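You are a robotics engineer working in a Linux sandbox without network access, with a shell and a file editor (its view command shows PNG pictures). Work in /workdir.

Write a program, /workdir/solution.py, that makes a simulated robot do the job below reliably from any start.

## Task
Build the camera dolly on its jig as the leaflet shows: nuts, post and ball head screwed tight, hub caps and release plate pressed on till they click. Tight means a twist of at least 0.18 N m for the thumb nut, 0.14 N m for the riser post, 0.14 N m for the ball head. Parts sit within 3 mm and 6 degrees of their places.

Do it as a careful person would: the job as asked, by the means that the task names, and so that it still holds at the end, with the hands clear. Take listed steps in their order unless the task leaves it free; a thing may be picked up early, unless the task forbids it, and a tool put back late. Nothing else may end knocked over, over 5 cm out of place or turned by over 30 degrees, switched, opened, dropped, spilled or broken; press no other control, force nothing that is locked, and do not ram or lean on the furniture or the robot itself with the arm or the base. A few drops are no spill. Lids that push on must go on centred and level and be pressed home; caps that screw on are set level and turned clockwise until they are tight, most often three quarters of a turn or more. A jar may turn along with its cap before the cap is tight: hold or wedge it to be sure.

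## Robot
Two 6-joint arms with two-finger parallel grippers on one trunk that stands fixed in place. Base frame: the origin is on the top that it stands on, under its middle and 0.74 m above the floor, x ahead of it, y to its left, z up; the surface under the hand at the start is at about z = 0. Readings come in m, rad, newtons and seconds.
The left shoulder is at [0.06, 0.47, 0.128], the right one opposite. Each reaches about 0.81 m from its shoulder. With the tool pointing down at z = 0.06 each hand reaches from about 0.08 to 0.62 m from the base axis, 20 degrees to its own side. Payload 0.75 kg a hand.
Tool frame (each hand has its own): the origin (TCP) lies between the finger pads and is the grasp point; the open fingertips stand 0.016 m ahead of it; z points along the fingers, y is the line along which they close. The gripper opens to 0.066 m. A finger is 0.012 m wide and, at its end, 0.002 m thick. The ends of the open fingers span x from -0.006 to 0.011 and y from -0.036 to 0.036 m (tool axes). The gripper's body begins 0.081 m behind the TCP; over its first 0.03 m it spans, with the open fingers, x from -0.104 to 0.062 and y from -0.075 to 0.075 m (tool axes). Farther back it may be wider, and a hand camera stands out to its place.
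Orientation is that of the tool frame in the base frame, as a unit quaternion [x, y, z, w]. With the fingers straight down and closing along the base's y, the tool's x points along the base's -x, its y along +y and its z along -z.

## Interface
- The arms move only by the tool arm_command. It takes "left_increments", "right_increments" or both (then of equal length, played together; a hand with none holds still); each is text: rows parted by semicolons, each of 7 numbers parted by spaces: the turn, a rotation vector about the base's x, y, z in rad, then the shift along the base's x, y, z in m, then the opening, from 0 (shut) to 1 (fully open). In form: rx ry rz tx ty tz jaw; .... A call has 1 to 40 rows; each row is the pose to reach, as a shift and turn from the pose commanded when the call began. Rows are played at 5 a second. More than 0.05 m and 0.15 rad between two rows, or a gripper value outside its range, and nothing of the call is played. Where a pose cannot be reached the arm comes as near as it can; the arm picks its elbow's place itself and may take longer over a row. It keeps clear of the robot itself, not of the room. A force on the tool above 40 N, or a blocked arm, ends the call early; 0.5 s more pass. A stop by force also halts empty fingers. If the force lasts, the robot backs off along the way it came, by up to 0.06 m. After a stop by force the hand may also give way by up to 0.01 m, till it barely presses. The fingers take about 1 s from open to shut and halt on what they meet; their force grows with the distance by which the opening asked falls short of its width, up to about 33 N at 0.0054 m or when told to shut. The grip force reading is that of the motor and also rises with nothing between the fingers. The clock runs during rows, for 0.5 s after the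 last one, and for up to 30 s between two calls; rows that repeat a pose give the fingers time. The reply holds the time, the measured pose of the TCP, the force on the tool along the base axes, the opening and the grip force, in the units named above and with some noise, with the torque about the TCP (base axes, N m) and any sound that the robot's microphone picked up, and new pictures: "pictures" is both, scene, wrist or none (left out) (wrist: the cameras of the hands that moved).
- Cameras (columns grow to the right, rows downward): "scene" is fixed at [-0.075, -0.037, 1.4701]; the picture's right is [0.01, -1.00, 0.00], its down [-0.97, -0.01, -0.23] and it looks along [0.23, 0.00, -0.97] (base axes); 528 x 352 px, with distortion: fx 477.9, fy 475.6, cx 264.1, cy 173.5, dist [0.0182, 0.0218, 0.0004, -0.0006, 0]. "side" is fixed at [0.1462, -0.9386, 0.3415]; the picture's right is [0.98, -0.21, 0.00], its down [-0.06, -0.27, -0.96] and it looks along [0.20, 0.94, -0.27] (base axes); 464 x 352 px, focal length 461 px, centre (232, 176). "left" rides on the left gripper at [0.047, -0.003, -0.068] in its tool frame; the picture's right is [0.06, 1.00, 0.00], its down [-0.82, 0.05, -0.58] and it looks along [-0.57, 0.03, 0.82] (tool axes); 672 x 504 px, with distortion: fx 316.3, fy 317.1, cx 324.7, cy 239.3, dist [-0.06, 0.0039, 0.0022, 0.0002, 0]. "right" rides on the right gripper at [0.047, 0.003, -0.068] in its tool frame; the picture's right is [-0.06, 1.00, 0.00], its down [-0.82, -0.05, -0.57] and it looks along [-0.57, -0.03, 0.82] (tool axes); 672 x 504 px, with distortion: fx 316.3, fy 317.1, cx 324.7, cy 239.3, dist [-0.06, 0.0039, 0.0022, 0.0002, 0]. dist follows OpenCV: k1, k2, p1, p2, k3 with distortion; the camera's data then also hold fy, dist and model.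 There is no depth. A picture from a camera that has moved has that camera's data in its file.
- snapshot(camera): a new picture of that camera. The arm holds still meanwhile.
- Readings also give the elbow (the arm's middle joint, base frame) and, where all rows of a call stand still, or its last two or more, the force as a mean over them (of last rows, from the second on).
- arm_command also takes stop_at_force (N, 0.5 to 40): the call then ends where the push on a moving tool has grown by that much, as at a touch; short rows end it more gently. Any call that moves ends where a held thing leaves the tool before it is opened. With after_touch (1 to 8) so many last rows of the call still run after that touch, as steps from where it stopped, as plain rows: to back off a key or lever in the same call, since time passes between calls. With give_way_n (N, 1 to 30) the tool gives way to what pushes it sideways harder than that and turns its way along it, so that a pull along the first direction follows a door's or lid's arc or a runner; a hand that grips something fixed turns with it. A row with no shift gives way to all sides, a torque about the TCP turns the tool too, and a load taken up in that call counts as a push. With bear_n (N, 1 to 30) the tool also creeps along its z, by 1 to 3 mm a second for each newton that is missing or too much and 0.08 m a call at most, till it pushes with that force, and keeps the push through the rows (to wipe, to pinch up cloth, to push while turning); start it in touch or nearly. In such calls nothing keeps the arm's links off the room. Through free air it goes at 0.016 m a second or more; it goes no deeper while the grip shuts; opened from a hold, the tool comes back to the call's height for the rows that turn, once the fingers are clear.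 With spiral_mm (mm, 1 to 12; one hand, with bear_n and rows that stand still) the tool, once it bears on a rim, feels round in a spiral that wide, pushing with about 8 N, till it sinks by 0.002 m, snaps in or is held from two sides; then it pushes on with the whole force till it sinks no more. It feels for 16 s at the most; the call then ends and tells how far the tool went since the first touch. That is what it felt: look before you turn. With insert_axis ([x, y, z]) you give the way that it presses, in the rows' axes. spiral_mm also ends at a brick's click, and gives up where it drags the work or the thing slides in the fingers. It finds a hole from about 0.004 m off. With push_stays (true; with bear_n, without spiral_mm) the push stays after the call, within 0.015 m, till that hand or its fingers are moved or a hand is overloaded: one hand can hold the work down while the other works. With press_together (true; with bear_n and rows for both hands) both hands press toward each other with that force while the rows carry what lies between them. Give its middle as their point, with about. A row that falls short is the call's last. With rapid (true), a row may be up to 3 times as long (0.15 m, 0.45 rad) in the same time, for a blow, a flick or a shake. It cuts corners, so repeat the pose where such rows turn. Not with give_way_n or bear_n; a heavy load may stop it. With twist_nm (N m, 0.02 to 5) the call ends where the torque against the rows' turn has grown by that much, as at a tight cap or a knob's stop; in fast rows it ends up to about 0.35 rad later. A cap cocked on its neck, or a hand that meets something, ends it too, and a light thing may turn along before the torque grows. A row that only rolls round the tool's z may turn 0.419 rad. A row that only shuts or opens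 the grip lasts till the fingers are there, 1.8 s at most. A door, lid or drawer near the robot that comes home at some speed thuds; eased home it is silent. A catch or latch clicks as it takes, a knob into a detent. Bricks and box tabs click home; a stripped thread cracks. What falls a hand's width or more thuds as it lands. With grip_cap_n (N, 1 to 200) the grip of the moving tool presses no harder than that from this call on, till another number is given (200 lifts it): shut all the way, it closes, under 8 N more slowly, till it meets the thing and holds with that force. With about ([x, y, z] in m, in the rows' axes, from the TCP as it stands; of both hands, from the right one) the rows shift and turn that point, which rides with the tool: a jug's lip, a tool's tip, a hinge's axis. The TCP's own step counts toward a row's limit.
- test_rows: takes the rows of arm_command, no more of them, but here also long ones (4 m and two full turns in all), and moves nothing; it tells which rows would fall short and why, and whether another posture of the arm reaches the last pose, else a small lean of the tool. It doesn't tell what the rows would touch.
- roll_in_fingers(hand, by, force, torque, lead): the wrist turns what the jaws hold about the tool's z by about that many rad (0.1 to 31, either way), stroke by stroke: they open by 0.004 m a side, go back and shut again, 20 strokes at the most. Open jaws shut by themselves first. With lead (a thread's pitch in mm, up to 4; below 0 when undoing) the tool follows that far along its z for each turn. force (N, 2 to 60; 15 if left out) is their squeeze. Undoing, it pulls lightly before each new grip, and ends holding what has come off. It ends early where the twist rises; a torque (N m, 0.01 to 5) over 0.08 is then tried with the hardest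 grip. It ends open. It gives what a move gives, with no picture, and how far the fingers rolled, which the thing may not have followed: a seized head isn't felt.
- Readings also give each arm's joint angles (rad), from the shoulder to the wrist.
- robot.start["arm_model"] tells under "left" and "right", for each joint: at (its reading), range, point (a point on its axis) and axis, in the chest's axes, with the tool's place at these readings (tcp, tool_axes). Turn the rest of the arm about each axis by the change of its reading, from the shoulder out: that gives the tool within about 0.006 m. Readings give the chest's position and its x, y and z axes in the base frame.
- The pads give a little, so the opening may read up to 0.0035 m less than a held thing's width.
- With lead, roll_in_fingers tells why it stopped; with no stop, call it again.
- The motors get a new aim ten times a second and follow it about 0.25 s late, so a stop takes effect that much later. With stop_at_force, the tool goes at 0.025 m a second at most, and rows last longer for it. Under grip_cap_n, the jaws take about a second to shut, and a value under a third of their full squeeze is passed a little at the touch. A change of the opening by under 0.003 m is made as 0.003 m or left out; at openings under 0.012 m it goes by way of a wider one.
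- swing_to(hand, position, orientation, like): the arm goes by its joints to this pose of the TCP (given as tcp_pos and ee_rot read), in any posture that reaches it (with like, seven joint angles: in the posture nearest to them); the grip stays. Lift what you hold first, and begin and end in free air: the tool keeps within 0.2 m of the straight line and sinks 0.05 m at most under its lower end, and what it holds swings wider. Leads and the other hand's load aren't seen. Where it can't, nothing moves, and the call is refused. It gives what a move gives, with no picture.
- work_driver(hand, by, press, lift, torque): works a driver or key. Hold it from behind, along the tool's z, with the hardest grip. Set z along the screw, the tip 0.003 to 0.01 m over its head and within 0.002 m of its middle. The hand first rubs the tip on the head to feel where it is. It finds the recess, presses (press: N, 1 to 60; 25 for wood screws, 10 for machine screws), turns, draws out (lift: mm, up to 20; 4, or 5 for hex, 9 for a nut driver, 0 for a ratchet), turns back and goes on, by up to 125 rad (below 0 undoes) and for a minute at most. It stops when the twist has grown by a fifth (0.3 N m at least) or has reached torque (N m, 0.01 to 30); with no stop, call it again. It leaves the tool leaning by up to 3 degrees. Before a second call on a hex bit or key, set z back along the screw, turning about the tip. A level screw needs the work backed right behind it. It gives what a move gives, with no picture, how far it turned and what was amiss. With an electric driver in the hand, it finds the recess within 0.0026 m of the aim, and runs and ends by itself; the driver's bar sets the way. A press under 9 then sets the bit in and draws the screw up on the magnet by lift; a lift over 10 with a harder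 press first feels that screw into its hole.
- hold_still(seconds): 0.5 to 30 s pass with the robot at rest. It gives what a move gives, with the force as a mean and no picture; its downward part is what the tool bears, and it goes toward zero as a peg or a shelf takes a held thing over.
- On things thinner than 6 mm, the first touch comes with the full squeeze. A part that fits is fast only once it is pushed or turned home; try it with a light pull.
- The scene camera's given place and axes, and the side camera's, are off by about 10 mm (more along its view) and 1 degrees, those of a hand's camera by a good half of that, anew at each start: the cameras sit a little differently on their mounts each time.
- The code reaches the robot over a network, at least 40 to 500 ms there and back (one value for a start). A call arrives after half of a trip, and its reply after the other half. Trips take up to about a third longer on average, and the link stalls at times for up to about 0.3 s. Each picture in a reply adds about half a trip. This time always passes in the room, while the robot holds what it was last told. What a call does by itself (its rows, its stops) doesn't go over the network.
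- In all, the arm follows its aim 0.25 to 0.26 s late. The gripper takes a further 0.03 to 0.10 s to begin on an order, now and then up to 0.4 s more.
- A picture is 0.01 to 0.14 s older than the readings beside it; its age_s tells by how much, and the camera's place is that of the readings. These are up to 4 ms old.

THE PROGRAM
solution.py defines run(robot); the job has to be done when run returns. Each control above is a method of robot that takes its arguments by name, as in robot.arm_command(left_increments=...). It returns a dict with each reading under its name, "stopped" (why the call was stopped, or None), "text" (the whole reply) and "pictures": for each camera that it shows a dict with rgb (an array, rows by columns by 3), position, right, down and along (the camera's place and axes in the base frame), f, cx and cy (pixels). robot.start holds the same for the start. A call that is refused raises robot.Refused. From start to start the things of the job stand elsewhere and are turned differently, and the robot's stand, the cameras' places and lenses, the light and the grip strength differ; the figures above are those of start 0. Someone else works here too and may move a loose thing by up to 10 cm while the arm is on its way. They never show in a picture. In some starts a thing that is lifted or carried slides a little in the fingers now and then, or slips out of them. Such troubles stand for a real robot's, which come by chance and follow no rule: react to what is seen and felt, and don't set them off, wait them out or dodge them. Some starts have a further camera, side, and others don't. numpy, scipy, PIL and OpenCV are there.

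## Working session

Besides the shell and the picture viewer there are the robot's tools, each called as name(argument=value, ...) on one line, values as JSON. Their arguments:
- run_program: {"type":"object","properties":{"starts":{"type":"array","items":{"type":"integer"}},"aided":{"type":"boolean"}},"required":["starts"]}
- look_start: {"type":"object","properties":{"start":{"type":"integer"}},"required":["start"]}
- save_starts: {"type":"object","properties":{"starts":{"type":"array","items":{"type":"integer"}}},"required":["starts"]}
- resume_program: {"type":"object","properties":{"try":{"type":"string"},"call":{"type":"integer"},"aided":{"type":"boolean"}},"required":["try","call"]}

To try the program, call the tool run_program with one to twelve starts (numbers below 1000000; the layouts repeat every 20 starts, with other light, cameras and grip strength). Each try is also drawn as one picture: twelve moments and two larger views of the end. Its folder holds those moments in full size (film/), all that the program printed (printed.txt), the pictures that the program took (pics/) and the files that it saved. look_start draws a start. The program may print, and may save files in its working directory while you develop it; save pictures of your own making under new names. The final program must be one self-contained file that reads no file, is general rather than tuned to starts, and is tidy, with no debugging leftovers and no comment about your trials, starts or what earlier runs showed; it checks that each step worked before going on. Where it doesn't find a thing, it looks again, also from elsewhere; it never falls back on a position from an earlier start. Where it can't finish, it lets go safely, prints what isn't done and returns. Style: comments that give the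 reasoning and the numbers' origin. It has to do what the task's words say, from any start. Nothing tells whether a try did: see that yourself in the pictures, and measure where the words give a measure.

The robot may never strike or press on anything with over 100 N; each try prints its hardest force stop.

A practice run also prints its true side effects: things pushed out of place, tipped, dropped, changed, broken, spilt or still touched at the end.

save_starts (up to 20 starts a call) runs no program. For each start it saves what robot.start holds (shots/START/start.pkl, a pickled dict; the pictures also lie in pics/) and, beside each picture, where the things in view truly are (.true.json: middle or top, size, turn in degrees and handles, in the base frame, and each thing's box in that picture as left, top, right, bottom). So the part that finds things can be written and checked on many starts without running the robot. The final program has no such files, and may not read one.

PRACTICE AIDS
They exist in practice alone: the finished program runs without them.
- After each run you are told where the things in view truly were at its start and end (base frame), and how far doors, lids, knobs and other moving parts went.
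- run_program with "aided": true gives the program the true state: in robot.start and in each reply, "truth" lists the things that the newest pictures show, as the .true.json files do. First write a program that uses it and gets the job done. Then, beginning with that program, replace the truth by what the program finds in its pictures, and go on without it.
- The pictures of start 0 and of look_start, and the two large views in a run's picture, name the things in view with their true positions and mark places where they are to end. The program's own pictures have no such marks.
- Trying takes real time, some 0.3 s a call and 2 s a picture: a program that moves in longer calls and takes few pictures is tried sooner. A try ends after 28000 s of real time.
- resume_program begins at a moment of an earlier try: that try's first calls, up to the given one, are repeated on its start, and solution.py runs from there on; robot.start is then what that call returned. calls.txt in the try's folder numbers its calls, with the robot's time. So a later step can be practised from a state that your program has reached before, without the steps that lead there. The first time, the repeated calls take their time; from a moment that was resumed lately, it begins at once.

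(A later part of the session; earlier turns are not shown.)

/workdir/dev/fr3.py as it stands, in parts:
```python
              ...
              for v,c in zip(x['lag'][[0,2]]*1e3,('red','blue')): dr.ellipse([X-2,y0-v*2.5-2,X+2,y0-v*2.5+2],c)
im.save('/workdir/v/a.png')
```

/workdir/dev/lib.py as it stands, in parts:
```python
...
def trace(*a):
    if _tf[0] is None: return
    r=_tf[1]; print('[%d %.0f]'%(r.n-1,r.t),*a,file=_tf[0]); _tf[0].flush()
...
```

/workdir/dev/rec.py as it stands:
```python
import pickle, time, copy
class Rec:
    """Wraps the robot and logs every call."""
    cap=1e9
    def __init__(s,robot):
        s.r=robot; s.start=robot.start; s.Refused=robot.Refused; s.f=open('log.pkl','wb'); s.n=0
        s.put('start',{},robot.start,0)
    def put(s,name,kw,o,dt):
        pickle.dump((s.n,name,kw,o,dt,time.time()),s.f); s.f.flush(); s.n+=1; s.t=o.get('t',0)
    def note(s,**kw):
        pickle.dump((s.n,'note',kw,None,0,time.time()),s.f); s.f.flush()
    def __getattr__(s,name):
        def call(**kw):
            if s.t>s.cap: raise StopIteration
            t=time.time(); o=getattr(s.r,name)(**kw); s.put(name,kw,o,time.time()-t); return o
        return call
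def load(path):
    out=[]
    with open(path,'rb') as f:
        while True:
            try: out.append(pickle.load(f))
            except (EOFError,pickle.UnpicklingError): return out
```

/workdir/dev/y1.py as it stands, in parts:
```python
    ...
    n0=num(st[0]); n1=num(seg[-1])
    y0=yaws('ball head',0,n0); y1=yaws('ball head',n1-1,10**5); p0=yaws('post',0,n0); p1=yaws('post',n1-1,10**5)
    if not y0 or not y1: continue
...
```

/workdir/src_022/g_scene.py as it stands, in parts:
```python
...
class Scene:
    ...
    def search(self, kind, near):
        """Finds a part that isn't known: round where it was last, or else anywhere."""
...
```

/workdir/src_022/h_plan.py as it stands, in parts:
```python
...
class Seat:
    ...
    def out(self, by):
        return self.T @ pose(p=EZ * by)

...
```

```bash
cd /workdir/dev; sed -i "s/y0=yaws('ball head',0,n0)/y0=yaws('ball head',0,n0-1)/" y1.py; python3 y1.py 019 020 021 | cut -c1-120; cat ../src/g_scene.py
```

```text
/020_start14 y0  -75 y1  -69 d    6 post 0.0 spun 18.6 n 5 tight 0.19 0.22 0.26 0.27 
/020_start15 y0 -105 y1 -100 d    5 post -2.0 spun 18.6 n 5 tight 0.19 0.21 0.24 0.25 
/020_start18 y0   15 y1   21 d    6 post 0.0 spun 18.6 n 5 tight 0.20 0.16 0.24 0.28 
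s/020_start3 y0   15 y1   21 d    6 post -1.0 spun 18.5 n 5 tight 0.20 0.19 0.24 0.25 T
s/020_start5 y0  -75 y1  -68 d    7 post 0.0 spun 18.6 n 5 tight 0.16 0.24 0.25 0.26 
s/020_start7 y0 -105 y1  -96 d    9 post 0.0 spun 18.5 n 5 tight 0.15 0.17 0.22 0.27 
/021_start20 y0  -15 y1  -14 d    1 post -3.0 spun 18.6 n 5 tight 0.21 0.22 0.24 0.24 0.26 
/021_start21 y0 -105 y1  -95 d   10 post 0.0 spun 18.5 n 5 tight 0.19 0.22 0.28 
/021_start22 y0 -165 y1 -161 d    4 post 0.0 spun 18.6 n 5 tight 0.15 0.14 0.22 0.26 0.25 
/021_start24 y0  -75 y1  -74 d    1 post -3.0 spun 18.5 n 5 tight 0.16 0.16 0.23 0.24 0.27 0.26 T
/021_start26 y0  -61 y1  -57 d    4 post -3.0 spun 18.6 n 5 tight 0.20 0.20 0.21 0.29 0.28 
/021_start28 y0 -165 y1 -159 d    6 post -2.0 spun 18.5 n 5 tight 0.12 0.14 0.22 0.23 0.28 
/021_start29 y0  -90 y1  -89 d    1 post -2.0 spun 18.6 n 5 tight 0.17 0.20 0.20 0.27 0.28 
/021_start30 y0  -74 y1  -69 d    5 post 0.0 spun 18.6 n 5 tight 0.17 0.20 0.27 0.29 T
/021_start31 y0 -105 y1  -97 d    8 post -1.0 spun 18.6 n 5 tight 0.24 0.25 
/021_start32 y0 -105 y1 -101 d    4 post -3.0 spun 18.6 n 5 tight 0.22 0.22 0.25 0.23 0.29 
/021_start33 y0 -165 y1 -156 d    9 post 0.0 spun 18.6 n 5 tight 0.18 0.23 0.26 
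/021_start37 y0 -165 y1 -159 d    6 post 0.0 spun 18.6 n 5 tight 0.17 0.22 0.26 0.28 


# ---------------------------------------------------------------------------------------------
# The scene: what is where, and the ways through it
# ---------------------------------------------------------------------------------------------

# Hand poses (x, y, z in mm and yaw in degrees; mirrored for the right hand) from which the
# cameras, looking straight down, show every spot of the mat and round it at least twice.
SURVEY = [(-10, 100, 190, 180), (70, 90, 220, 180), (80, 330, 200, -90), (10, 370, 220, -120),
          (-50, 300, 190, 0), (-20, 290, 200, 120)]
WORK_AREA = np.array([0.30, 0.56])
Match = collections.namedtuple('Match', 'T score weight')
FOUND = 0.42        # the score of a fit: good ones have 0.6 to 0.85, those to nothing under 0.3
AMPLE = 25 * MM     # room kept on the way: fast moves cut their corners by a centimetre or more


class Scene:
    def __init__(self, robot):
        self.arms = [Arm(robot, 'left'), Arm(robot, 'right')]
        self.parts, self.deck, self.leaflet = [], Part(DECKS, np.eye(4)), pose(p=[0.17, 0, 0])
        self.riding = False     # whether the deck is out of its place in the jig
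        self.decoys = []        # things that looked like parts and are none
        self.avoided = []       # spots of the mat where setting a part down has failed
        self.failures = collections.Counter()       # by (arm, grasp)
        self.last_seen = {}     # by kind: where a part that went missing was last

    def other(self, arm):
        return self.arms[arm is self.arms[0]]

    def loose(self, kind):
        return [part for part in self.parts if part.kind is kind and not part.mounted]

    def missing(self, kind):
        return COUNTS[kind] - sum(part.kind is kind for part in self.parts)

    def move(self, part, T):
        """Notes a new pose of a part, and so of all that sits on it."""
        for rider in self.parts:
            if rider.seat and rider.seat.bearer is part:
                self.move(rider, T @ inv(part.T) @ rider.T)
        part.T = T

    # -- room to move -------------------------------------------------------------------------

    def fixtures(self):
        return [(shape, np.eye(4)) for shape in (JIG, *CRADLES)] + [(DECK, self.deck.T)]

    def obstacles(self, arm, but=None, other_arm=True):
        other = self.other(arm)
        return [*self.fixtures(), (LEAFLET, self.leaflet), (STAND, arm.base),
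                *(other.body(other.q, other.width) if other_arm else []),
                *[(part.shape, part.T) for part in self.parts if part is not but]]

    def room(self, movers, things, enough, skim=0.0):
        """The movers' least gap to the things and (with skim added) to the ground, as far as it
        is under enough. The bulk of hand and arm is known less well, and is given 6 mm more."""
        centres = np.array([carry(T, shape.middle) for shape, T in things])
        radii = np.array([shape.radius for shape, _ in things])
        for shape, T in movers:
            more = 6 * MM if shape in (HAND, FOREARM) else 0
            P = carry(T, shape.probes)
            height = (P[:, 2] - ground(P, 2 * MM)).min() - more
            enough = min(enough, height + skim * (height > -MM / 2))
            apart = np.linalg.norm(centres - carry(T, shape.middle), axis=1) - radii - shape.radius
            for k in np.flatnonzero(apart < enough + more):
                if enough > 0:
                    enough = clearance(shape, T, *things[k], enough + more) - more
        return enough

    def travel(self, arm, T, **options):
        """Takes the tool to T by the lowest way that has ample room."""
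        goal, start = arm.solve(T), arm.tool()
        if goal is None:
            raise Trouble('a pose is out of reach')
        things, width = self.obstacles(arm, arm.held), max(arm.width, arm.jaw)

        def room_at(q):
            load = [(arm.held.shape, arm.tool(q) @ arm.grip)] if arm.held else []
            return self.room(arm.body(q, width) + load, things, AMPLE)

        ends, ways = [(start[:3, 3], room_at(arm.q)), (T[:3, 3], room_at(goal))], []
        # Any but a short way passes over whatever may have been moved into it: wheels are tallest.
        heights = [0] * (norm(gap(T, start)[:2]) < 0.04) + [0.1, 0.125, 0.15, 0.18, 0.21, 0.25]
        midway = arm.tool((arm.q + goal) / 2)
        for detour, height in itertools.product((False, True), heights):
            stops = [shifted(end, EZ * (height - end[2, 3])) if end[2, 3] < height - 0.01 else None
                     for end in (start, T)]
            if detour and height:   # over the mat's middle line, between the mast and the leaflet
                stops.insert(1, pose(midway[:3, :3], [0, midway[1, 3], height]))
            stops = [arm.solve(arm.drawn_in(stop), 0) for stop in stops if stop is not None]
            stops = [arm.q] + [q for q in stops if q is not None] + [goal]
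            path = [q for a, b in zip(stops, stops[1:]) for q in arm.joint_path(a, b)]
            # Near its ends, the way can't have much more room than they have.
            lack = max(min(AMPLE, *[room + norm(arm.tool(q)[:3, 3] - p) / 3 for p, room in ends])
                       - room_at(q) for q in path)
            ways.append((lack, path))
            if lack < 3 * MM:
                break
        lack, path = min(ways, key=lambda way: way[0])
        if lack > 18 * MM:
            raise Trouble('there is no clear way')
        arm.expect(arm.follow(path, **options))

    def park(self, arm):
        """Puts an idle arm out of the other's way."""
        T = arm.tool()
        if T[1, 3] * arm.side < 0.27 or T[2, 3] < 0.12:
            R = turn_onto(T[:3, 2], -EZ) @ T[:3, :3]
            R = R if arm.solve(pose(R, [0, 0.33 * arm.side, 0.17])) is not None else DOWN
            self.travel(arm, pose(R, [0, 0.33 * arm.side, 0.17]))

    # -- looking ------------------------------------------------------------------------------

    def picture(self, arm, free=True):
        view, other = arm.view(), self.other(arm)
        slid = arm.locate(view, free)
        if slid is not None:
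            self.leaflet = slid @ self.leaflet
            for each in self.arms:
                each.move_base(slid)
        view.robot = [*other.body(other.q, other.width), (STAND, arm.base)]
        return view

    def evidence(self, view, tint, but=None):
        """For each pixel, from -1 to 1, whether it shows something unknown of that tint."""
        like = [*fingers(view.tool, view.width), (LEAFLET, self.leaflet)]
        unlike = []
        (like if tint is black else unlike).extend([*view.robot, (DECK, self.deck.T)])
        (like if tint is orange else unlike).extend(self.fixtures()[:-1])
        for part in self.parts:
            if part is not but:
                (like if part.kind.tint is tint else unlike).append((part.shape, part.T))
        e = 2 * tint(view.smooth) - 1
        e = np.where(silhouette(view, unlike), np.maximum(e, 0), e)
        return np.where(grown(silhouette(view, like), 2), 0, e).astype(np.float32)

    def blockers(self, point, but=None):
        things = [*self.fixtures(), *[(p.shape, p.T) for p in self.parts if p is not but]]
        return [(shape, T) for shape, T in things if shape not in CRADLES
                and norm(carry(T, shape.middle) - point) < shape.radius + 0.05]

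    def match(self, kind, T, seen, cov, blockers, reaches=(8, 6, 4, 3, 2, 2)):
        """Fits a part to views and their evidence. Of two fits to one thing, the one that
        accounts for more edge weighs more."""
        T, edges, length = fit(kind.shape, kind.tint, T, [v for v, _ in seen], cov, reaches,
                               blockers)
        pro, told, area = np.sum([agreement(*pair, kind.shape, T) for pair in seen], axis=0)
        blank = max(0.15 * area - told, 0)      # before things of like colour, the edges decide
        filled = ((max(pro, 0) + 0.4 * blank)
                  / (told - kind.gloss * abs(T[2, 2]) * (told - pro) + blank + 20))
        return Match(T, np.sqrt(edges * length / (length + 5) * filled),
                     (edges - 0.3) * length * filled)

    def guesses(self, kind, view, evidence, pixel, floor=None):
        """The likeliest ways in which a part could lie at a pixel, by its silhouette: at the
        height given, or else on mat and bench."""
        shape = kind.shape

        def lying_at(pixel, R):
            T = pose(R, EZ * 0.02 - R @ shape.middle)
            for _ in range(2):
                height = carry(T, shape.middle)[2]
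                T = pose(R, view.on_level([pixel], height)[0] - R @ shape.middle)
                T = (rested(shape, T) if floor is None else
                     shifted(T, EZ * (floor - carry(T, shape.corners)[:, 2].min())))
            return T

        distance = norm(view.on_level([pixel], 0.02)[0] - view.T[:3, 3])
        scale = 20 / (shape.radius * view.f / distance)     # the part spans about 40 pixels
        patch = cv2.warpAffine(cv2.GaussianBlur(evidence, (0, 0), 0.4 / scale),
                               np.c_[np.eye(2) * scale, 44 - pixel * scale], (89, 89))
        found = []
        for up in kind.ups:
            tried = []
            for R in kind.lying(up, 32 if kind is AXLES else 16):
                inside = silhouette(view, [(shape, lying_at(pixel, R))], (61, 61),
                                    pixel - 30 / scale, scale)
                stencil = np.float32(1.5 * inside - 0.5 * grown(inside, 3))
                _, score, _, (x, y) = cv2.minMaxLoc(cv2.matchTemplate(patch, stencil, cv2.TM_CCORR))
                told = np.abs(stencil) * (0.3 + 0.7 * np.abs(patch[y:y + 61, x:x + 61]))
                tried.append((score / (told.sum() + 1), R, np.array([x, y]) - 14))
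            found += enumerate(sorted(tried, key=lambda f: -f[0])[:3])
        # The best of each way up is let off more, as a face may be of a colour that tells nothing.
        top = max(score for _, (score, _, _) in found)
        return [lying_at(pixel + shift / scale, R) for rank, (score, R, shift) in found
                if score > max(0.35, top - (0.15 if rank else 0.4))]

    def seated(self, kind, found, seen, blockers):
        """A fit made exact by the ground, if the part stands on it: flat, where that fits."""
        shape, T = kind.shape, found.T
        down = rested(shape, T)
        if abs(down[2, 3] - T[2, 3]) < 4 * MM:
            found = self.match(kind, down, seen, spread(3, 0.5, 3, 4), blockers)
        up, middle = T[2, :3], carry(T, shape.middle)
        face = unit(np.round(up) if not kind.round else
                    up * ([0, 0, 1] if abs(up[2]) > 0.7 else [1, 1, 0]))
        R = turn_onto(T[:3, :3] @ face, EZ) @ T[:3, :3]
        flat = pose(R, middle - R @ shape.middle)
        rise = ground(middle) - carry(flat, shape.corners)[:, 2].min()
        if angle(up, face) < 18 * DEG and abs(rise) < 6 * MM:
            flat = self.match(kind, shifted(flat, EZ * rise), seen, spread(3, 0.1, 0.2, 4),
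                              blockers)
            if flat.weight > 0.85 * found.weight:
                return flat
        return found

    def best_views(self, seen, p):
        return sorted((pair for pair in seen if in_sight(pair[0], p[None])[0]),
                      key=lambda pair: norm(pair[0].T[:3, 3] - p))[:3]

    def spot_in_cradles(self, views):
        """Notes the wheels and caps that lie in their cradles, the caps' mouths to the deck."""
        for kind, cradles in ((WHEELS, CRADLES[:4]), (CAPS, CRADLES[4:])):
            seen = [(view, self.evidence(view, kind.tint)) for view in views]
            for cradle in cradles:
                R = axes(EY * np.sign(cradle.middle[1]), EX)
                T = rested(kind.shape, pose(R, cradle.middle - R @ kind.shape.middle))
                pairs = self.best_views(seen, T[:3, 3])
                if pairs:
                    found = self.match(kind, T, pairs, spread(1.5, 0.2, 1, 3), [], (4, 3, 2, 2))
                    if found.score > 0.5:
                        self.parts.append(Part(kind, found.T))

    def spot(self, kind, views):
        """Looks for the parts of a kind that aren't known, and notes those that it finds."""
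        wanted = self.missing(kind)
        seen = [(view, self.evidence(view, kind.tint)) for view in views] if wanted else []
        size = np.sort(kind.shape.high - kind.shape.low)
        blobs, found, tried = [], [], []
        for view, evidence in seen:
            mask = cv2.morphologyEx(np.uint8(evidence > 0), cv2.MORPH_OPEN, np.ones((3, 3)))
            mask = cv2.morphologyEx(mask, cv2.MORPH_CLOSE, np.ones((5, 5)))
            _, _, stats, centres = cv2.connectedComponentsWithStats(mask)
            for area, pixel in zip(stats[1:, 4], centres[1:]):
                p = view.on_level([pixel], 0.02)[0]
                distance = norm(p - view.T[:3, 3])
                share = area / (view.f / distance) ** 2 / (0.65 * size[1] * size[2])
                if np.all(np.abs(p[:2]) < WORK_AREA) and distance < 0.42 and 0.2 < share < 4:
                    blobs.append((distance + 0.2 * abs(np.log(share)), p, view, evidence, pixel))
        for _, p, view, evidence, pixel in sorted(blobs, key=lambda blob: blob[0]):
            near = lambda q: norm((p - q)[:2]) < 0.8 * kind.shape.radius
            if sum(map(near, tried)) > 2 or any(near(part.middle) and score > 0.7
                                                for score, part in found):
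                continue
            tried.append(p)
            guesses = self.guesses(kind, view, evidence, pixel)
            if 0 < np.max(np.abs(p[:2]) - MAT_HALF) < kind.shape.radius:    # just off the mat
                guesses += self.guesses(kind, view, evidence, pixel, 0)
            if np.all(np.abs(view.on_level([pixel], 0.055)[0, :2]) < [0.1, 0.05]):
                guesses += self.guesses(kind, view, evidence, pixel, DECK_Z)
            pairs, blockers = self.best_views(seen, p) or [(view, evidence)], self.blockers(p)
            fits = [self.match(kind, T, pairs, spread(5, 4, 10, 10), blockers) for T in guesses]
            best = max(fits, key=lambda f: f.weight, default=None)
            if best and best.score > 0.4:
                best = self.untwinned(kind, best, pairs, spread(3, 1.5, 6, 6), blockers, True)
                best = self.seated(kind, best, pairs, blockers)
            if best and best.score > 0.5 and all(   # it can't lie inside something else
                    clearance(kind.shape, best.T, *thing, 0) > -5 * MM for thing in blockers):
                part = Part(kind, best.T)
                # Other things lie about on the bench, so far from the mat a fit counts less.
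                beyond = np.max(np.abs(part.middle[:2]) - MAT_HALF) > 0.06
                decoy = any(k is kind and norm(q - part.middle) < 0.012 for k, q in self.decoys)
                found.append((best.score - 0.12 * beyond - 0.3 * decoy, part))
        for score, part in sorted(found, key=lambda f: -f[0]):
            if all(norm(part.middle - known.middle) > 0.8 * kind.shape.radius
                   for known in self.loose(kind)):
                trace('spot', kind.name, '%.2f' % score, part.middle * 1e3, part.T[2, :3], wanted)
                if wanted and score > 0.47:
                    self.parts.append(part)
                    wanted -= 1
                elif not wanted:
                    self.decoys.append((kind, part.middle))
        return found

    def untwinned(self, kind, best, seen, cov, blockers, lying):
        """Of a fit and those of its twins, the one that accounts for clearly most. Only a part
        that lies about may be upside down."""
        twins = [self.match(kind, best.T @ twin, seen, cov, blockers)
                 for twin in kind.twins if lying or twin[2, 2] > 0]
        other = max(twins, key=lambda f: f.weight, default=best)
        trace('   twin %.1f %.1f' % (best.weight, other.weight))
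        return other if other.weight > 1.1 * abs(best.weight) else best

    def sight(self, part, T, views, cov, wider=None, lying=False):
        """Fits a known part from the pose T on and, if that goes badly, from further afield as
        well. One that lies about may be any way up, and stands on the ground."""
        kind, blockers = part.kind, self.blockers(part.middle, part)
        seen = [(view, self.evidence(view, kind.tint, part)) for view in views]
        best = self.match(kind, T, seen, cov, blockers)
        first = best.score
        if best.score < 0.62 and wider is not None:
            steps = np.random.default_rng(0).multivariate_normal(np.zeros(6), wider, 24)
            other = max((self.match(kind, nudged(T, step), seen, cov + wider, blockers,
                                    (16, 12, 8, 6, 4, 3, 2, 2)) for step in steps),
                        key=lambda f: f.score)
            best = other if other.score > best.score + 0.05 else best
        if part is not views[0].arm.held:
            best = self.untwinned(kind, best, seen, cov, blockers, lying)
        best = self.seated(kind, best, seen, blockers) if lying else best
        trace('  track', kind.name, '%.2f %.2f' % (first, best.score), gap(best.T, T) * 1e3, 'tilt %.1f' % (angle(best.T[:3, 2], EZ) / DEG))
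        picture_of(views[-1], part.shape, best.T, kind.name + ' %.2f' % best.score)
        return best

    def track_lying(self, part, view):
        """Follows a part that lies about into a new view. Returns if it was found."""
        found = self.sight(part, part.T, [view], spread(3, 1, 1, 6), spread(7, 1, 0, 12), True)
        part.T = found.T if found.score > FOUND else part.T
        return found.score > FOUND

    def track_deck(self, views):
        """The deck has about a millimetre of play in its jig, but a knock can leave it riding on
        the jig's wall. That is believed only if several views show it clearly."""
        blockers = [(part.shape, part.T) for part in self.parts] + [(JIG, np.eye(4))]

        def fitted(T, cov):
            return fit(DECK, DECKS.tint, T, views, cov, (8, 6, 4, 3, 2, 2), blockers)

        play, was = np.r_[1.2 * MM, 1.2 * MM, 0, 0, 0, 1.5 * DEG], gap(self.deck.T, np.eye(4))
        T, edges, length = fitted(nudged(np.eye(4), np.clip(was, -play, play)),
                                  spread(1, 0.05, 0.05, 0.7))
        others = [(fitted(self.deck.T, spread(1, 0.5, 1, 0.7)), 0.05)] if self.riding else []
        if edges < 0.4 and length > 150 and len(views) > 1:
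            others += [(fitted(pose(rot(EZ * yaw * DEG), EY * y * MM), spread(2, 1, 2, 1.5)), 0.15)
                       for y, yaw in itertools.product((-4, -2, 0, 2, 4), (-2, 0, 2))]
        others = [f for f, margin in others if f[1] > max(edges, 0.3) + margin]
        trace('  deck first %.2f others' % edges, [round(f[1], 2) for f in others])
        T, edges, length = max(others, key=lambda f: f[1], default=(T, edges, length))
        trace('  deck %.2f %.0f' % (edges, length), gap(T, np.eye(4)) * 1e3)
        picture_of(views[0], DECK, T, 'deck %.2f' % edges)
        if edges > 0.25 and length > 100:
            self.move(self.deck, T)
            self.riding = bool(others)

    def find_leaflet(self, views):
        """Fits the card's foot, then its ends, to where paper begins in the pictures."""
        papers = [silver(view.smooth) for view in views]

        def step(T, inner, outer):
            total = 0
            for view, paper in zip(views, papers):
                pixels = view.project(carry(T, np.array([inner, outer])))
                ok = np.all((pixels > 0) & (pixels < np.array(paper.shape[::-1]) - 1), (0, 2))
                x, y = pixels[:, ok].astype(int).T
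                total += (paper[y, x] @ [1, -1]).sum()
            return total

        up, foot = leaning(29), np.outer(np.linspace(-0.15, 0.15, 40), EY)
        T = max((pose(rot(EZ * yaw * DEG), EX * x) for yaw in range(-9, 10)
                 for x in np.arange(0.14, 0.26, 0.003)),
                key=lambda T: step(T, foot + up * 0.004, foot - EX * 0.003))
        side = np.outer(np.linspace(0.005, 0.12, 30), up)
        inner, outer = (np.r_[side + EY * y, side - EY * y] for y in (0.206, 0.214))
        self.leaflet = max((T @ pose(p=EY * y) for y in np.arange(-0.15, 0.15, 0.003)),
                           key=lambda T: step(T, inner, outer))

    def tour(self, arms):
        """Pictures of the whole work area, which also calibrate the arms."""
        views = []
        for arm in arms:
            self.park(self.other(arm))
            for x, y, z, yaw in SURVEY:
                R = rot(EZ * yaw * arm.side * DEG) @ rot(EY * 30 * DEG) @ DOWN
                self.travel(arm, arm.drawn_in(pose(R, np.array([x, y * arm.side, z]) * MM)),
                            picture=True)
                views.append(self.picture(arm))
        for view in views:
            if not view.on_grid:
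                view.arm.locate(view, True)
        return views

    def look_at(self, arm, point, distance, unlike=()):
        """A view of a point, past the fingers, from another side than the views given."""
        things, choices = self.obstacles(arm), []
        ray = np.array([0, -np.sin(14 * DEG), np.cos(14 * DEG)])
        for spin, tilt in itertools.product(SPINS[::2], (-15, 0, 20)):
            C = pose(spin @ rot(EY * tilt * DEG) @ DOWN) @ arm.camera
            sight = C[:3, :3] @ ray
            T = pose(C[:3, :3], point - sight * distance) @ inv(arm.camera)
            q = arm.solve(T, 0.15)
            if q is not None:
                parallax = min([angle(sight, point - v.T[:3, 3]) for v in unlike], default=1)
                choices.append((np.abs(q - arm.q).max() + 12 * max(0.7 - parallax, 0), T, q))
        for _, T, q in sorted(choices, key=lambda c: c[0]):
            if self.room(arm.body(q, arm.jaw), things, 0.02) >= 0.015:
                self.travel(arm, T, picture=True)
                return self.picture(arm)
        return None

    def look_round(self, point, distance):
        """Two views of a point, by the nearer arm."""
        arm = min(self.arms, key=lambda a: norm(carry(a.base, a.shoulder) - point))
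        self.park(self.other(arm))
        arm.jaw, views = OPEN, []
        for _ in range(2):
            view = self.look_at(arm, point, distance, views)
            views += [view] if view else []
        return views

    def survey(self):
        for arm in self.arms:
            self.picture(arm)
            arm.resync()
        views = self.tour(self.arms)
        self.find_leaflet(views)
        self.track_deck(views)
        self.spot_in_cradles(views)
        for kind in (WHEELS, NUTS, PLATES, AXLES, CAPS, HEADS, POSTS):
            self.spot(kind, views)

    def search(self, kind, near):
        """Finds a part that isn't known: round where it was last, or else anywhere."""
        known = len(self.loose(kind))
        for look in ([lambda: self.look_round(near * [1, 1, 0], 0.27)] * (near is not None)
                     + [lambda: self.tour(self.arms)]):
            views = look()
            self.track_deck(views)
            self.spot(kind, views)
            if len(self.loose(kind)) > known:
                return
        raise Trouble(f'no {kind.name} is to be seen')
```

```bash
cd /workdir/dev; cat pv.py; cd ../runs; for s in 56 48; do ls 022_start$s/pics/*.png | sed 's/.*\///; s/.png//' | tr '\n' ' '; echo; done; cat 022_start56/pics/300_*.json 2>/dev/null | head -c 600
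```

```text
"""pv.py RUN n... : wrist pictures of these calls"""
from rec import load
import sys,cv2,numpy as np
from cam import save,sheet
ns=[int(x) for x in sys.argv[2:]]; ims=[]
for n,name,kw,o,dt,tm in load('/workdir/runs/%s/log.pkl'%sys.argv[1]):
    if n in ns and o is not None:
        for p in (o.get('pictures') or {}).values():
            im=cv2.resize((255*(p['rgb']/255.)**0.7).astype(np.uint8),None,fx=.65,fy=.65,interpolation=cv2.INTER_AREA); cv2.putText(im,str(n),(5,22),0,0.7,(255,255,0),2); ims.append(im)
save('a',sheet(ims,min(3,len(ims))))
000_left 000_right 000_scene 000_side 005_left 007_left 008_left 010_left 011_left 013_left 015_right 017_right 018_right 020_right 021_right 023_right 026_left 032_left 044_left 047_right 053_right 068_right 070_left 076_left 151_left 153_right 159_right 165_right 168_left 173_left 181_left 188_left 261_left 262_left 269_left 281_left 283_right 290_right 302_right 306_left 311_left 324_left 326_right 331_right 344_right 346_left 351_left 366_left 368_right 374_right 389_right 391_left 397_left 405_left 413_left 423_left 424_left 425_left 426_left 432_left 433_left 434_left 435_left 437_left 438_left 439_left 440_left 441_left 442_left 443_left 448_left 463_left 465_right 470_right 484_right 486_left 492_left 498_left 499_left 504_left 544_left 546_right 553_right 558_right 561_left 566_left 607_left 608_left 617_left 621_left 630_left 
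000_left 000_right 000_scene 000_side 006_left 007_left 008_left 010_left 011_left 013_left 014_right 016_right 017_right 019_right 020_right 022_right 024_right 031_right 043_right 046_left 052_left 065_left 068_right 076_right 153_right 155_left 161_left 169_left 248_left 249_left 255_left 268_left 270_right 277_right 290_right 293_left 298_left 311_left 314_right 320_right 332_right 334_left 337_right 338_right 340_left 341_left 342_left 348_left 363_left 366_right 371_right 385_right 388_left 393_left 407_left 409_right 421_right 422_right 423_right 424_right 425_right 426_right 431_right 448_right 450_left 455_left 461_left 463_right 468_right 509_right 511_right 516_right 521_right 522_right 527_right 570_right 571_right 576_right 580_right 586_right 
```

```bash
cd /workdir/dev; cat > cs.py <<'E'
"""cs.py RUN a b [scale]: contact sheet of a run's saved pictures numbered a..b"""
import cv2,glob,sys,numpy as np
run,a,b=sys.argv[1],int(sys.argv[2]),int(sys.argv[3]); k=float(sys.argv[4]) if len(sys.argv)>4 else 0.5
fs=[f for f in sorted(glob.glob('/workdir/runs/%s/pics/*.png'%run)) if a<=int(f.split('/')[-1].split('_')[0])<=b]
ims=[cv2.resize((255*(cv2.imread(f)/255.)**0.7).astype(np.uint8),(int(672*k),int(504*k)),interpolation=cv2.INTER_AREA) for f in fs]
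for im,f in zip(ims,fs): cv2.putText(im,f.split('/')[-1][:-4],(5,20),0,0.6,(0,255,255),2)
n=max(1,int(2/k+0.01))
while len(ims)%n: ims.append(0*ims[0])
cv2.imwrite('/workdir/v/a.png',np.vstack([np.hstack(ims[i:i+n]) for i in range(0,len(ims),n)]))
E
python3 cs.py 022_start56 391 463
```

```text
(no output)
```

View /workdir/v/a.png

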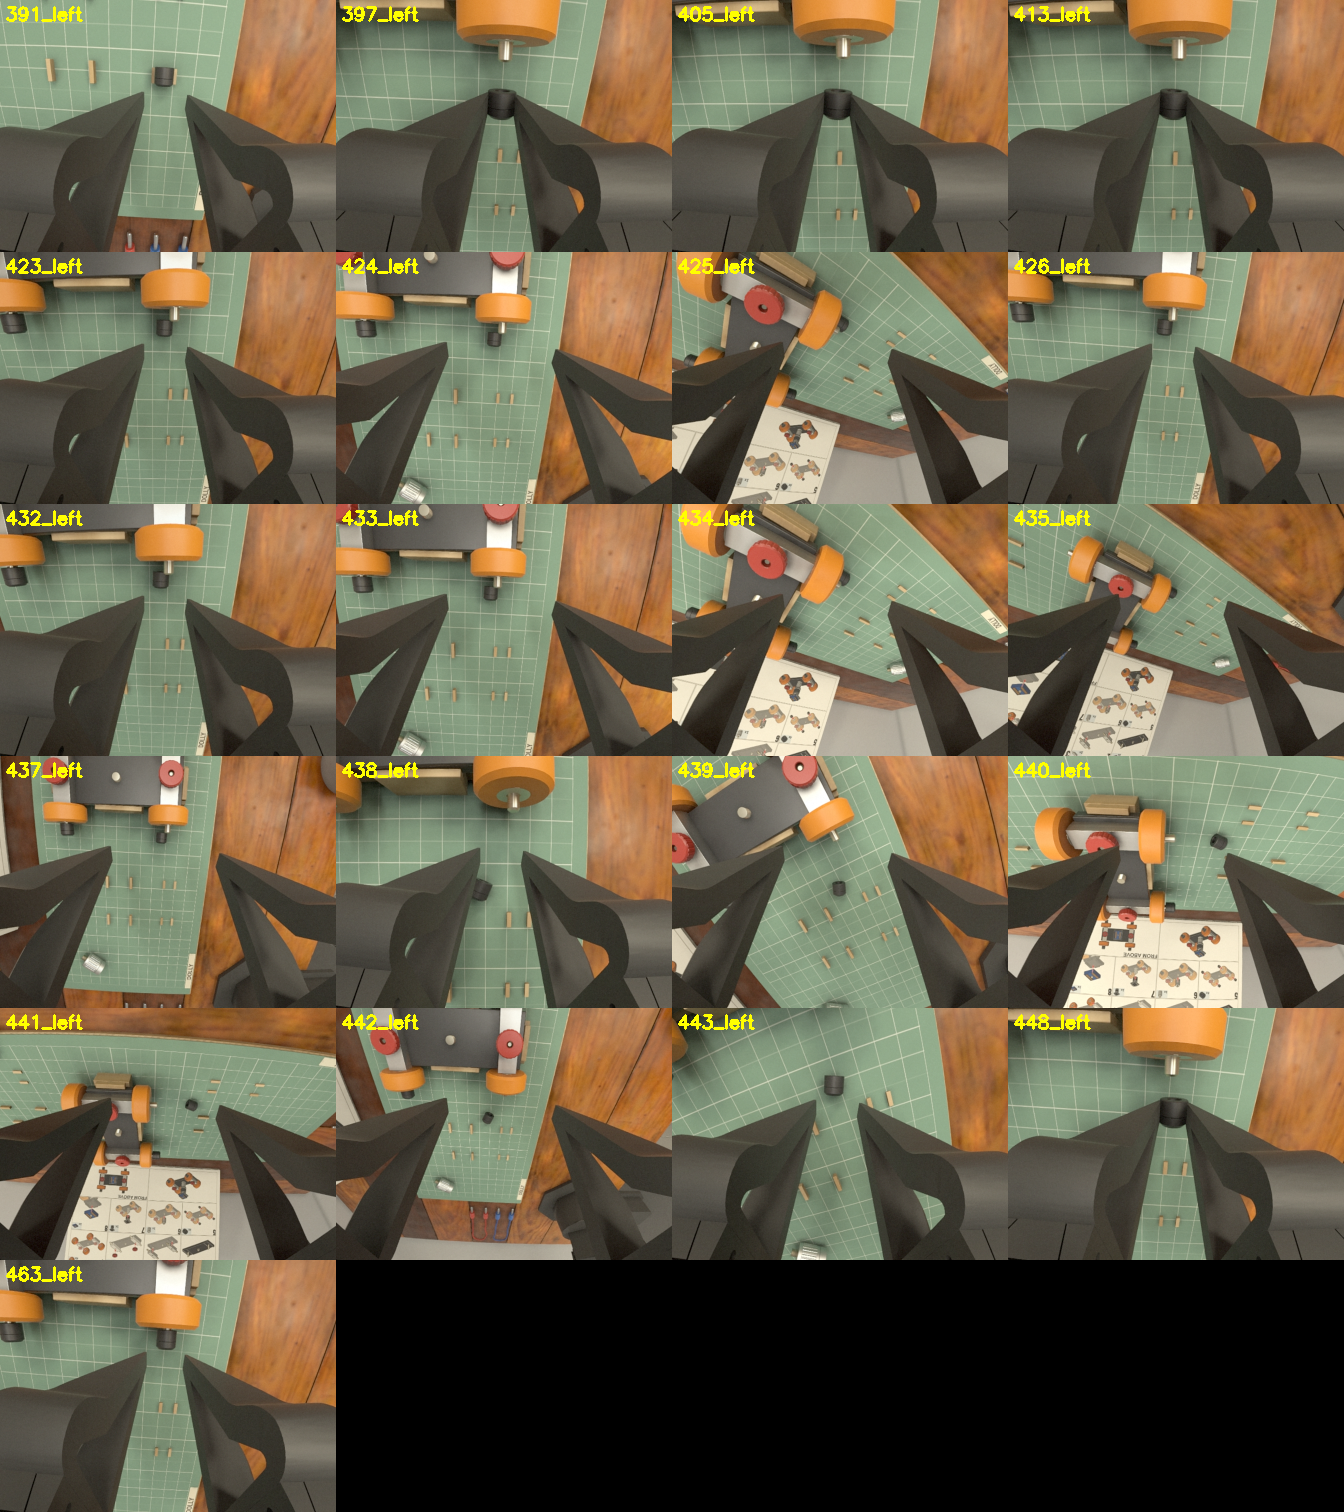

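```bash
cd /workdir/runs; for s in 50 59 43; do ls 022_start$s/pics/*.png | sed 's/.*\///; s/.png//; s/_left/L/; s/_right/R/' | tr '\n' ' '; echo; done; cd ../dev; python3 cs.py 022_start48 409 448 0.4
```

```text
000L 000R 000_scene 000_side 007L 008L 009L 011L 012L 014L 016R 018R 019R 021R 022R 024R 025L 035L 046L 049R 055R 072R 074L 080L 153L 156R 166R 172R 173R 179R 185R 186R 191R 260R 262L 269L 282L 284R 293R 305R 309L 314L 328L 331R 336R 349R 351L 356L 364L 370L 376L 383L 384L 385L 386L 391L 406L 408R 413R 427R 429L 434L 449L 452R 457R 470R 472L 479L 485L 486L 494L 534L 537R 542R 548R 552L 558L 600L 602R 607R 611R 622R 
000L 000R 000_scene 000_side 004L 006L 007L 009L 010L 012L 014R 016R 017R 019R 020R 022R 023R 030R 044R 045R 053R 065R 067L 073L 152L 156R 163R 237R 239L 246L 259L 261R 268R 280R 284L 289L 303L 306R 311R 325R 327L 332L 349L 352R 357R 371R 374L 379L 387L 396L 405L 406L 407L 408L 409L 416L 417L 418L 419L 420L 421L 428L 442L 444R 449R 464R 466L 472L 478L 479L 485L 529L 532R 541R 546R 547R 552R 601R 603R 608R 612R 620R 
000L 000R 000_scene 000_side 007L 008L 009L 011L 012L 014L 015R 017R 018R 020R 021R 023R 025R 027R 028R 030R 031R 033R 039R 053R 055L 061L 073L 074L 080L 153L 155R 161R 235R 237L 243L 257L 259R 266R 279R 280R 281R 282R 284R 285R 293R 297L 302L 314L 318R 323R 336R 338L 343L 358L 360R 365R 380R 382L 387L 402L 404R 409R 425R 427L 432L 437L 440R 447R 486R 487R 493R 498R 499R 504R 547R 548R 554R 558R 567R 
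```

View /workdir/v/a.png

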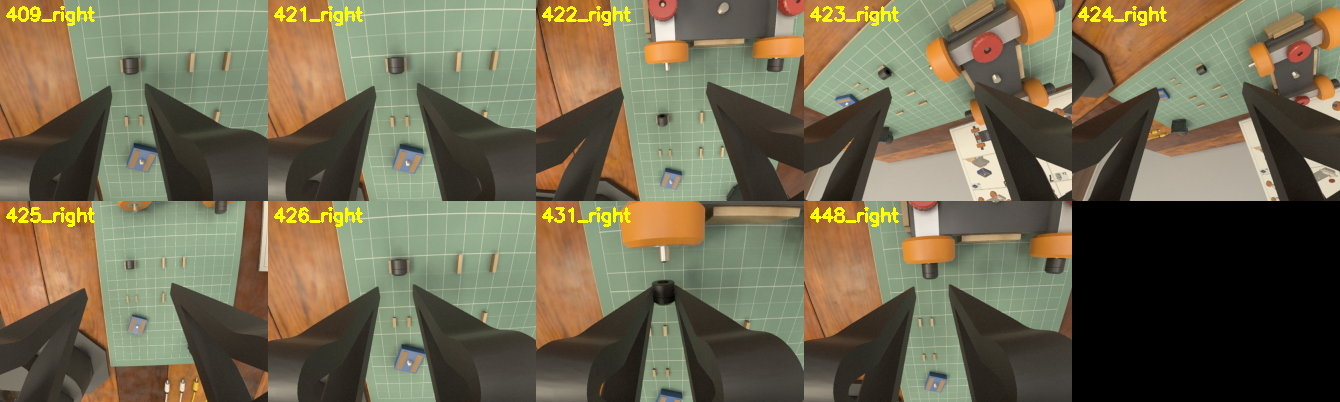

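```bash
cd /workdir/dev; cat > y2.py <<'E'
"""cap insertions"""
import sys,glob,re,numpy as np
for d in sorted(sum((glob.glob('/workdir/runs/%s_*'%r) for r in sys.argv[1:]),[])):
    try: tr=open(d+'/trace.txt').read().split('\n')
    except Exception: continue
    k=None; out={}
    for l in tr:
        m=re.search(r'checkpoint c(\d+)',l)
        if m: k=int(m.group(1))
        if k in (8,9,10,11) and (' pushed' in l or ' stirred' in l):
            m=re.search(r'(pushed|stirred) to (\S+) \[(.*?)\] (\S+) \[(.*?)\]',l); v=[float(x) for x in m.group(3).split()]
            out.setdefault(k,[]).append('%s(%.1f %.1f %.1f)'%(m.group(1)[0],*v))
    print(d[-11:],' | '.join(''.join(v[:5]) for v in out.values())[:260])
E
python3 y2.py 020 021
```

```text
/020_start0 p(1.1 -2.3 8.3)s(-0.7 -0.5 3.3)p(-0.8 -1.2 0.5) | p(1.4 0.1 6.3)p(1.2 -0.8 3.2) | p(0.1 0.1 9.8)s(-0.9 0.3 4.4)p(-0.5 0.3 2.0) | p(0.8 -0.3 6.7)p(0.5 0.0 1.8)
/020_start1 p(-1.2 -4.4 9.2)s(0.8 -6.1 8.9)p(-0.2 -0.5 4.8)p(0.5 -0.5 2.3) | p(1.0 -0.5 6.1)p(1.2 -0.6 1.9) | p(0.2 -3.2 9.6)s(3.2 -3.8 8.5)s(5.0 -5.6 7.9)p(1.3 -3.7 8.5)s(3.0 -4.1 8.1) | p(0.5 -1.3 8.5)s(-1.8 -2.8 7.6)s(-3.4 -4.6 7.3)p(2.3 -1.1 7.0)p(1.0 -1.8 6.9)
020_start10 p(-1.1 0.2 5.5)p(-0.7 -0.4 2.2) | p(2.5 -1.1 8.3)s(0.5 0.4 4.0)p(1.1 -0.1 1.3) | p(-0.7 -0.3 5.5)p(-0.9 0.3 1.3) | p(1.2 1.0 4.7)p(1.1 1.4 0.9)
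020_start11 
020_start14 p(-0.8 -2.7 9.6)s(-1.0 -0.6 5.6)p(-1.1 -0.9 1.7) | p(0.9 -0.1 5.2)p(0.8 -1.2 2.0) | p(-0.2 0.1 8.7)s(-0.9 -0.4 4.1)p(-0.7 -0.1 2.1) | p(0.5 0.0 4.6)p(0.4 0.1 1.1)
020_start15 p(-0.2 -1.2 9.1)s(-1.0 0.2 3.6)p(-1.0 -0.6 2.2) | p(1.0 -0.2 6.1)p(1.6 -0.6 2.3) | p(-0.2 -0.4 4.8)p(0.0 -0.0 2.3) | p(1.1 -0.3 5.5)p(0.7 0.1 1.7)
020_start17 p(-1.3 -0.2 8.1)s(-1.1 -0.1 4.1)p(-1.4 -0.2 2.2) | p(1.1 -0.1 6.7)p(1.0 -0.5 2.4) | p(1.9 1.7 9.8)s(-0.7 0.9 6.0)p(0.3 1.0 5.4)s(-0.2 0.8 4.3)p(1.7 -1.1 15.1) | p(8.9 -23.0 10.3)p(6.0 -9.6 6.5)p(5.1 -5.1 3.5)p(1.1 -0.7 3.9)p(1.7 -1.6 -0.2)
020_start18 p(-1.4 -0.0 6.6)p(-1.2 -0.9 2.0) | p(0.8 -1.0 7.5)p(0.8 -1.0 7.2)s(0.7 -0.8 2.7)p(1.2 -0.9 1.2) | p(-1.1 -0.2 5.5)p(-1.0 -0.2 2.7) | p(0.7 0.2 5.9)p(0.7 -0.2 1.5)
/020_start2 
/020_start3 p(-1.8 0.2 5.5)p(-1.9 -0.7 1.9) | p(0.9 -1.0 7.6)p(1.5 -1.2 1.8) | p(-1.0 0.1 5.5)p(-0.4 0.2 2.3) | p(0.9 -0.2 8.1)s(0.3 -0.1 3.5)p(0.6 0.1 1.2)
/020_start5 p(-1.4 -0.8 6.0)p(-1.7 -1.2 1.9) | p(1.2 -0.7 5.5)p(1.2 -0.9 2.3) | p(-1.2 -0.4 6.1)p(-1.0 0.2 2.2) | p(0.3 0.2 5.7)p(0.3 0.1 2.1)
/020_start7 p(-1.3 -0.2 5.7)p(-1.6 -0.8 1.9) | p(0.8 0.2 5.7)p(0.9 -0.3 1.7) | p(-0.9 -0.1 5.5)p(-0.7 0.3 0.6) | p(1.1 -0.3 6.0)p(1.1 0.1 1.7)
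021_start20 p(-1.1 -0.3 5.8)p(-0.6 -0.5 2.1) | p(0.8 0.1 5.3)p(0.8 -0.6 1.5) | p(-0.4 0.2 8.7)s(-0.7 0.5 3.5)p(-0.3 0.4 1.9) | p(0.6 -0.2 5.3)p(1.2 -0.1 1.2)
021_start21 p(-1.3 -0.3 4.8)p(-1.4 -1.6 1.9) | p(1.2 -0.6 6.2)p(0.9 -0.9 1.5) | p(-1.1 0.2 5.6)p(-0.9 0.2 1.8) | p(0.7 -0.0 5.8)p(1.0 0.1 1.4)
021_start22 p(-1.7 -3.0 9.4)s(-0.7 -1.1 5.5)p(-0.9 -1.0 1.3) | p(0.5 -0.5 8.1)s(0.7 -0.9 3.3)p(0.8 -1.2 1.0) | p(-0.7 0.5 5.9)p(-0.4 0.4 2.3) | p(-0.0 -0.2 6.3)p(0.3 -0.1 1.2)
021_start24 p(-1.0 -0.5 5.3)p(-1.1 -1.0 2.4) | p(1.0 0.0 5.5)p(1.0 -0.5 2.0) | p(-0.5 0.2 6.5)p(-0.7 0.2 2.6) | p(0.9 -0.4 5.3)p(0.7 0.3 2.4)
021_start26 p(-0.1 0.3 5.7)p(0.0 -0.4 2.2) | p(0.5 -0.2 5.2)p(0.4 -1.0 1.7) | p(0.0 -0.1 5.4)p(0.1 0.3 1.3) | p(0.8 -1.7 4.9)p(0.4 -1.5 3.8)
021_start28 p(-1.0 -0.8 5.4)p(-1.2 -1.3 1.9) | p(0.5 -2.9 9.1)s(0.1 -0.3 4.5)p(0.9 -1.1 1.2) | p(-1.2 -0.1 5.8)p(-1.1 0.2 1.6) | p(0.5 0.4 5.3)p(0.5 -0.0 1.1)
021_start29 p(-0.4 -0.5 6.7)p(-0.6 -0.4 1.8) | p(1.0 -3.8 10.0)s(0.6 -4.7 10.0)s(-2.7 -3.8 9.6)p(0.5 -0.5 10.2)s(0.3 0.4 6.1) | p(-0.8 0.1 6.0)p(-0.1 -0.1 2.1) | p(1.1 0.6 5.1)p(1.0 0.3 2.1)
021_start30 p(-0.9 0.0 5.6)p(-0.9 -0.3 3.0) | p(1.1 0.1 5.8)p(1.1 -0.9 1.3) | p(-0.6 0.0 8.8)s(-1.0 0.1 3.1)p(-0.7 0.2 2.2) | p(1.2 -0.1 4.7)p(0.9 0.5 0.8)
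021_start31 p(-0.6 -0.6 3.5)p(-0.5 -0.7 2.0) | p(1.9 -2.8 8.2)s(0.9 -0.7 4.0)p(1.0 -1.6 0.9) | p(1.3 -2.2 9.8)s(1.6 -1.1 9.6)s(-0.4 1.0 5.5)p(-0.2 0.9 1.6) | p(1.1 -0.1 6.0)p(1.0 0.1 1.8)
021_start32 p(-1.9 -2.4 10.3)s(-1.0 -0.3 3.5)p(-1.2 -0.9 2.3) | p(0.6 -0.6 5.5)p(0.6 -0.4 1.6) | p(-0.6 -0.1 5.3)p(-0.8 0.3 1.8) | p(0.3 0.2 7.7)p(0.2 0.0 7.6)s(0.8 -0.5 2.4)p(0.4 -0.1 1.2)
021_start33 p(-0.6 0.0 6.3)p(-0.8 -0.8 2.4) | p(0.8 -0.1 5.4)p(0.9 -0.4 2.5) | p(-0.9 0.1 5.7)p(-0.7 0.1 2.5) | p(0.3 -0.1 5.2)p(0.3 0.2 2.1)
021_start37 p(-1.8 -2.7 10.3)s(0.5 -4.5 10.1)s(-0.6 -0.6 4.6)p(-0.5 -1.1 2.2) | p(1.2 -0.6 5.4)p(1.2 -1.0 1.6) | p(-1.1 -0.1 5.2)p(-1.2 0.2 1.8) | p(0.6 0.1 6.5)p(0.4 0.3 2.5)
```

```bash
cd /workdir/dev; python3 - <<'E'
import cv2,glob,numpy as np
def crop(run,n):
    f=glob.glob('/workdir/runs/022_start%d/pics/%03d_*.png'%(run,n))[0]
    im=(255*(cv2.imread(f)/255.)**0.6).astype(np.uint8)[30:270,210:450]
    im=cv2.resize(im,(330,330),interpolation=cv2.INTER_CUBIC); cv2.putText(im,'%d %d'%(run,n),(5,20),0,0.6,(0,255,255),2); return im
rows=[[(50,356),(50,364),(50,370),(50,376)],[(50,383),(50,384),(50,386),(50,391)],[(59,379),(59,387),(59,396),(59,405)],[(59,406),(59,409),(59,416),(59,428)]]
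cv2.imwrite('/workdir/v/a.png',np.vstack([np.hstack([crop(*a) for a in r]) for r in rows]))
E
```

```text
(no output)
```

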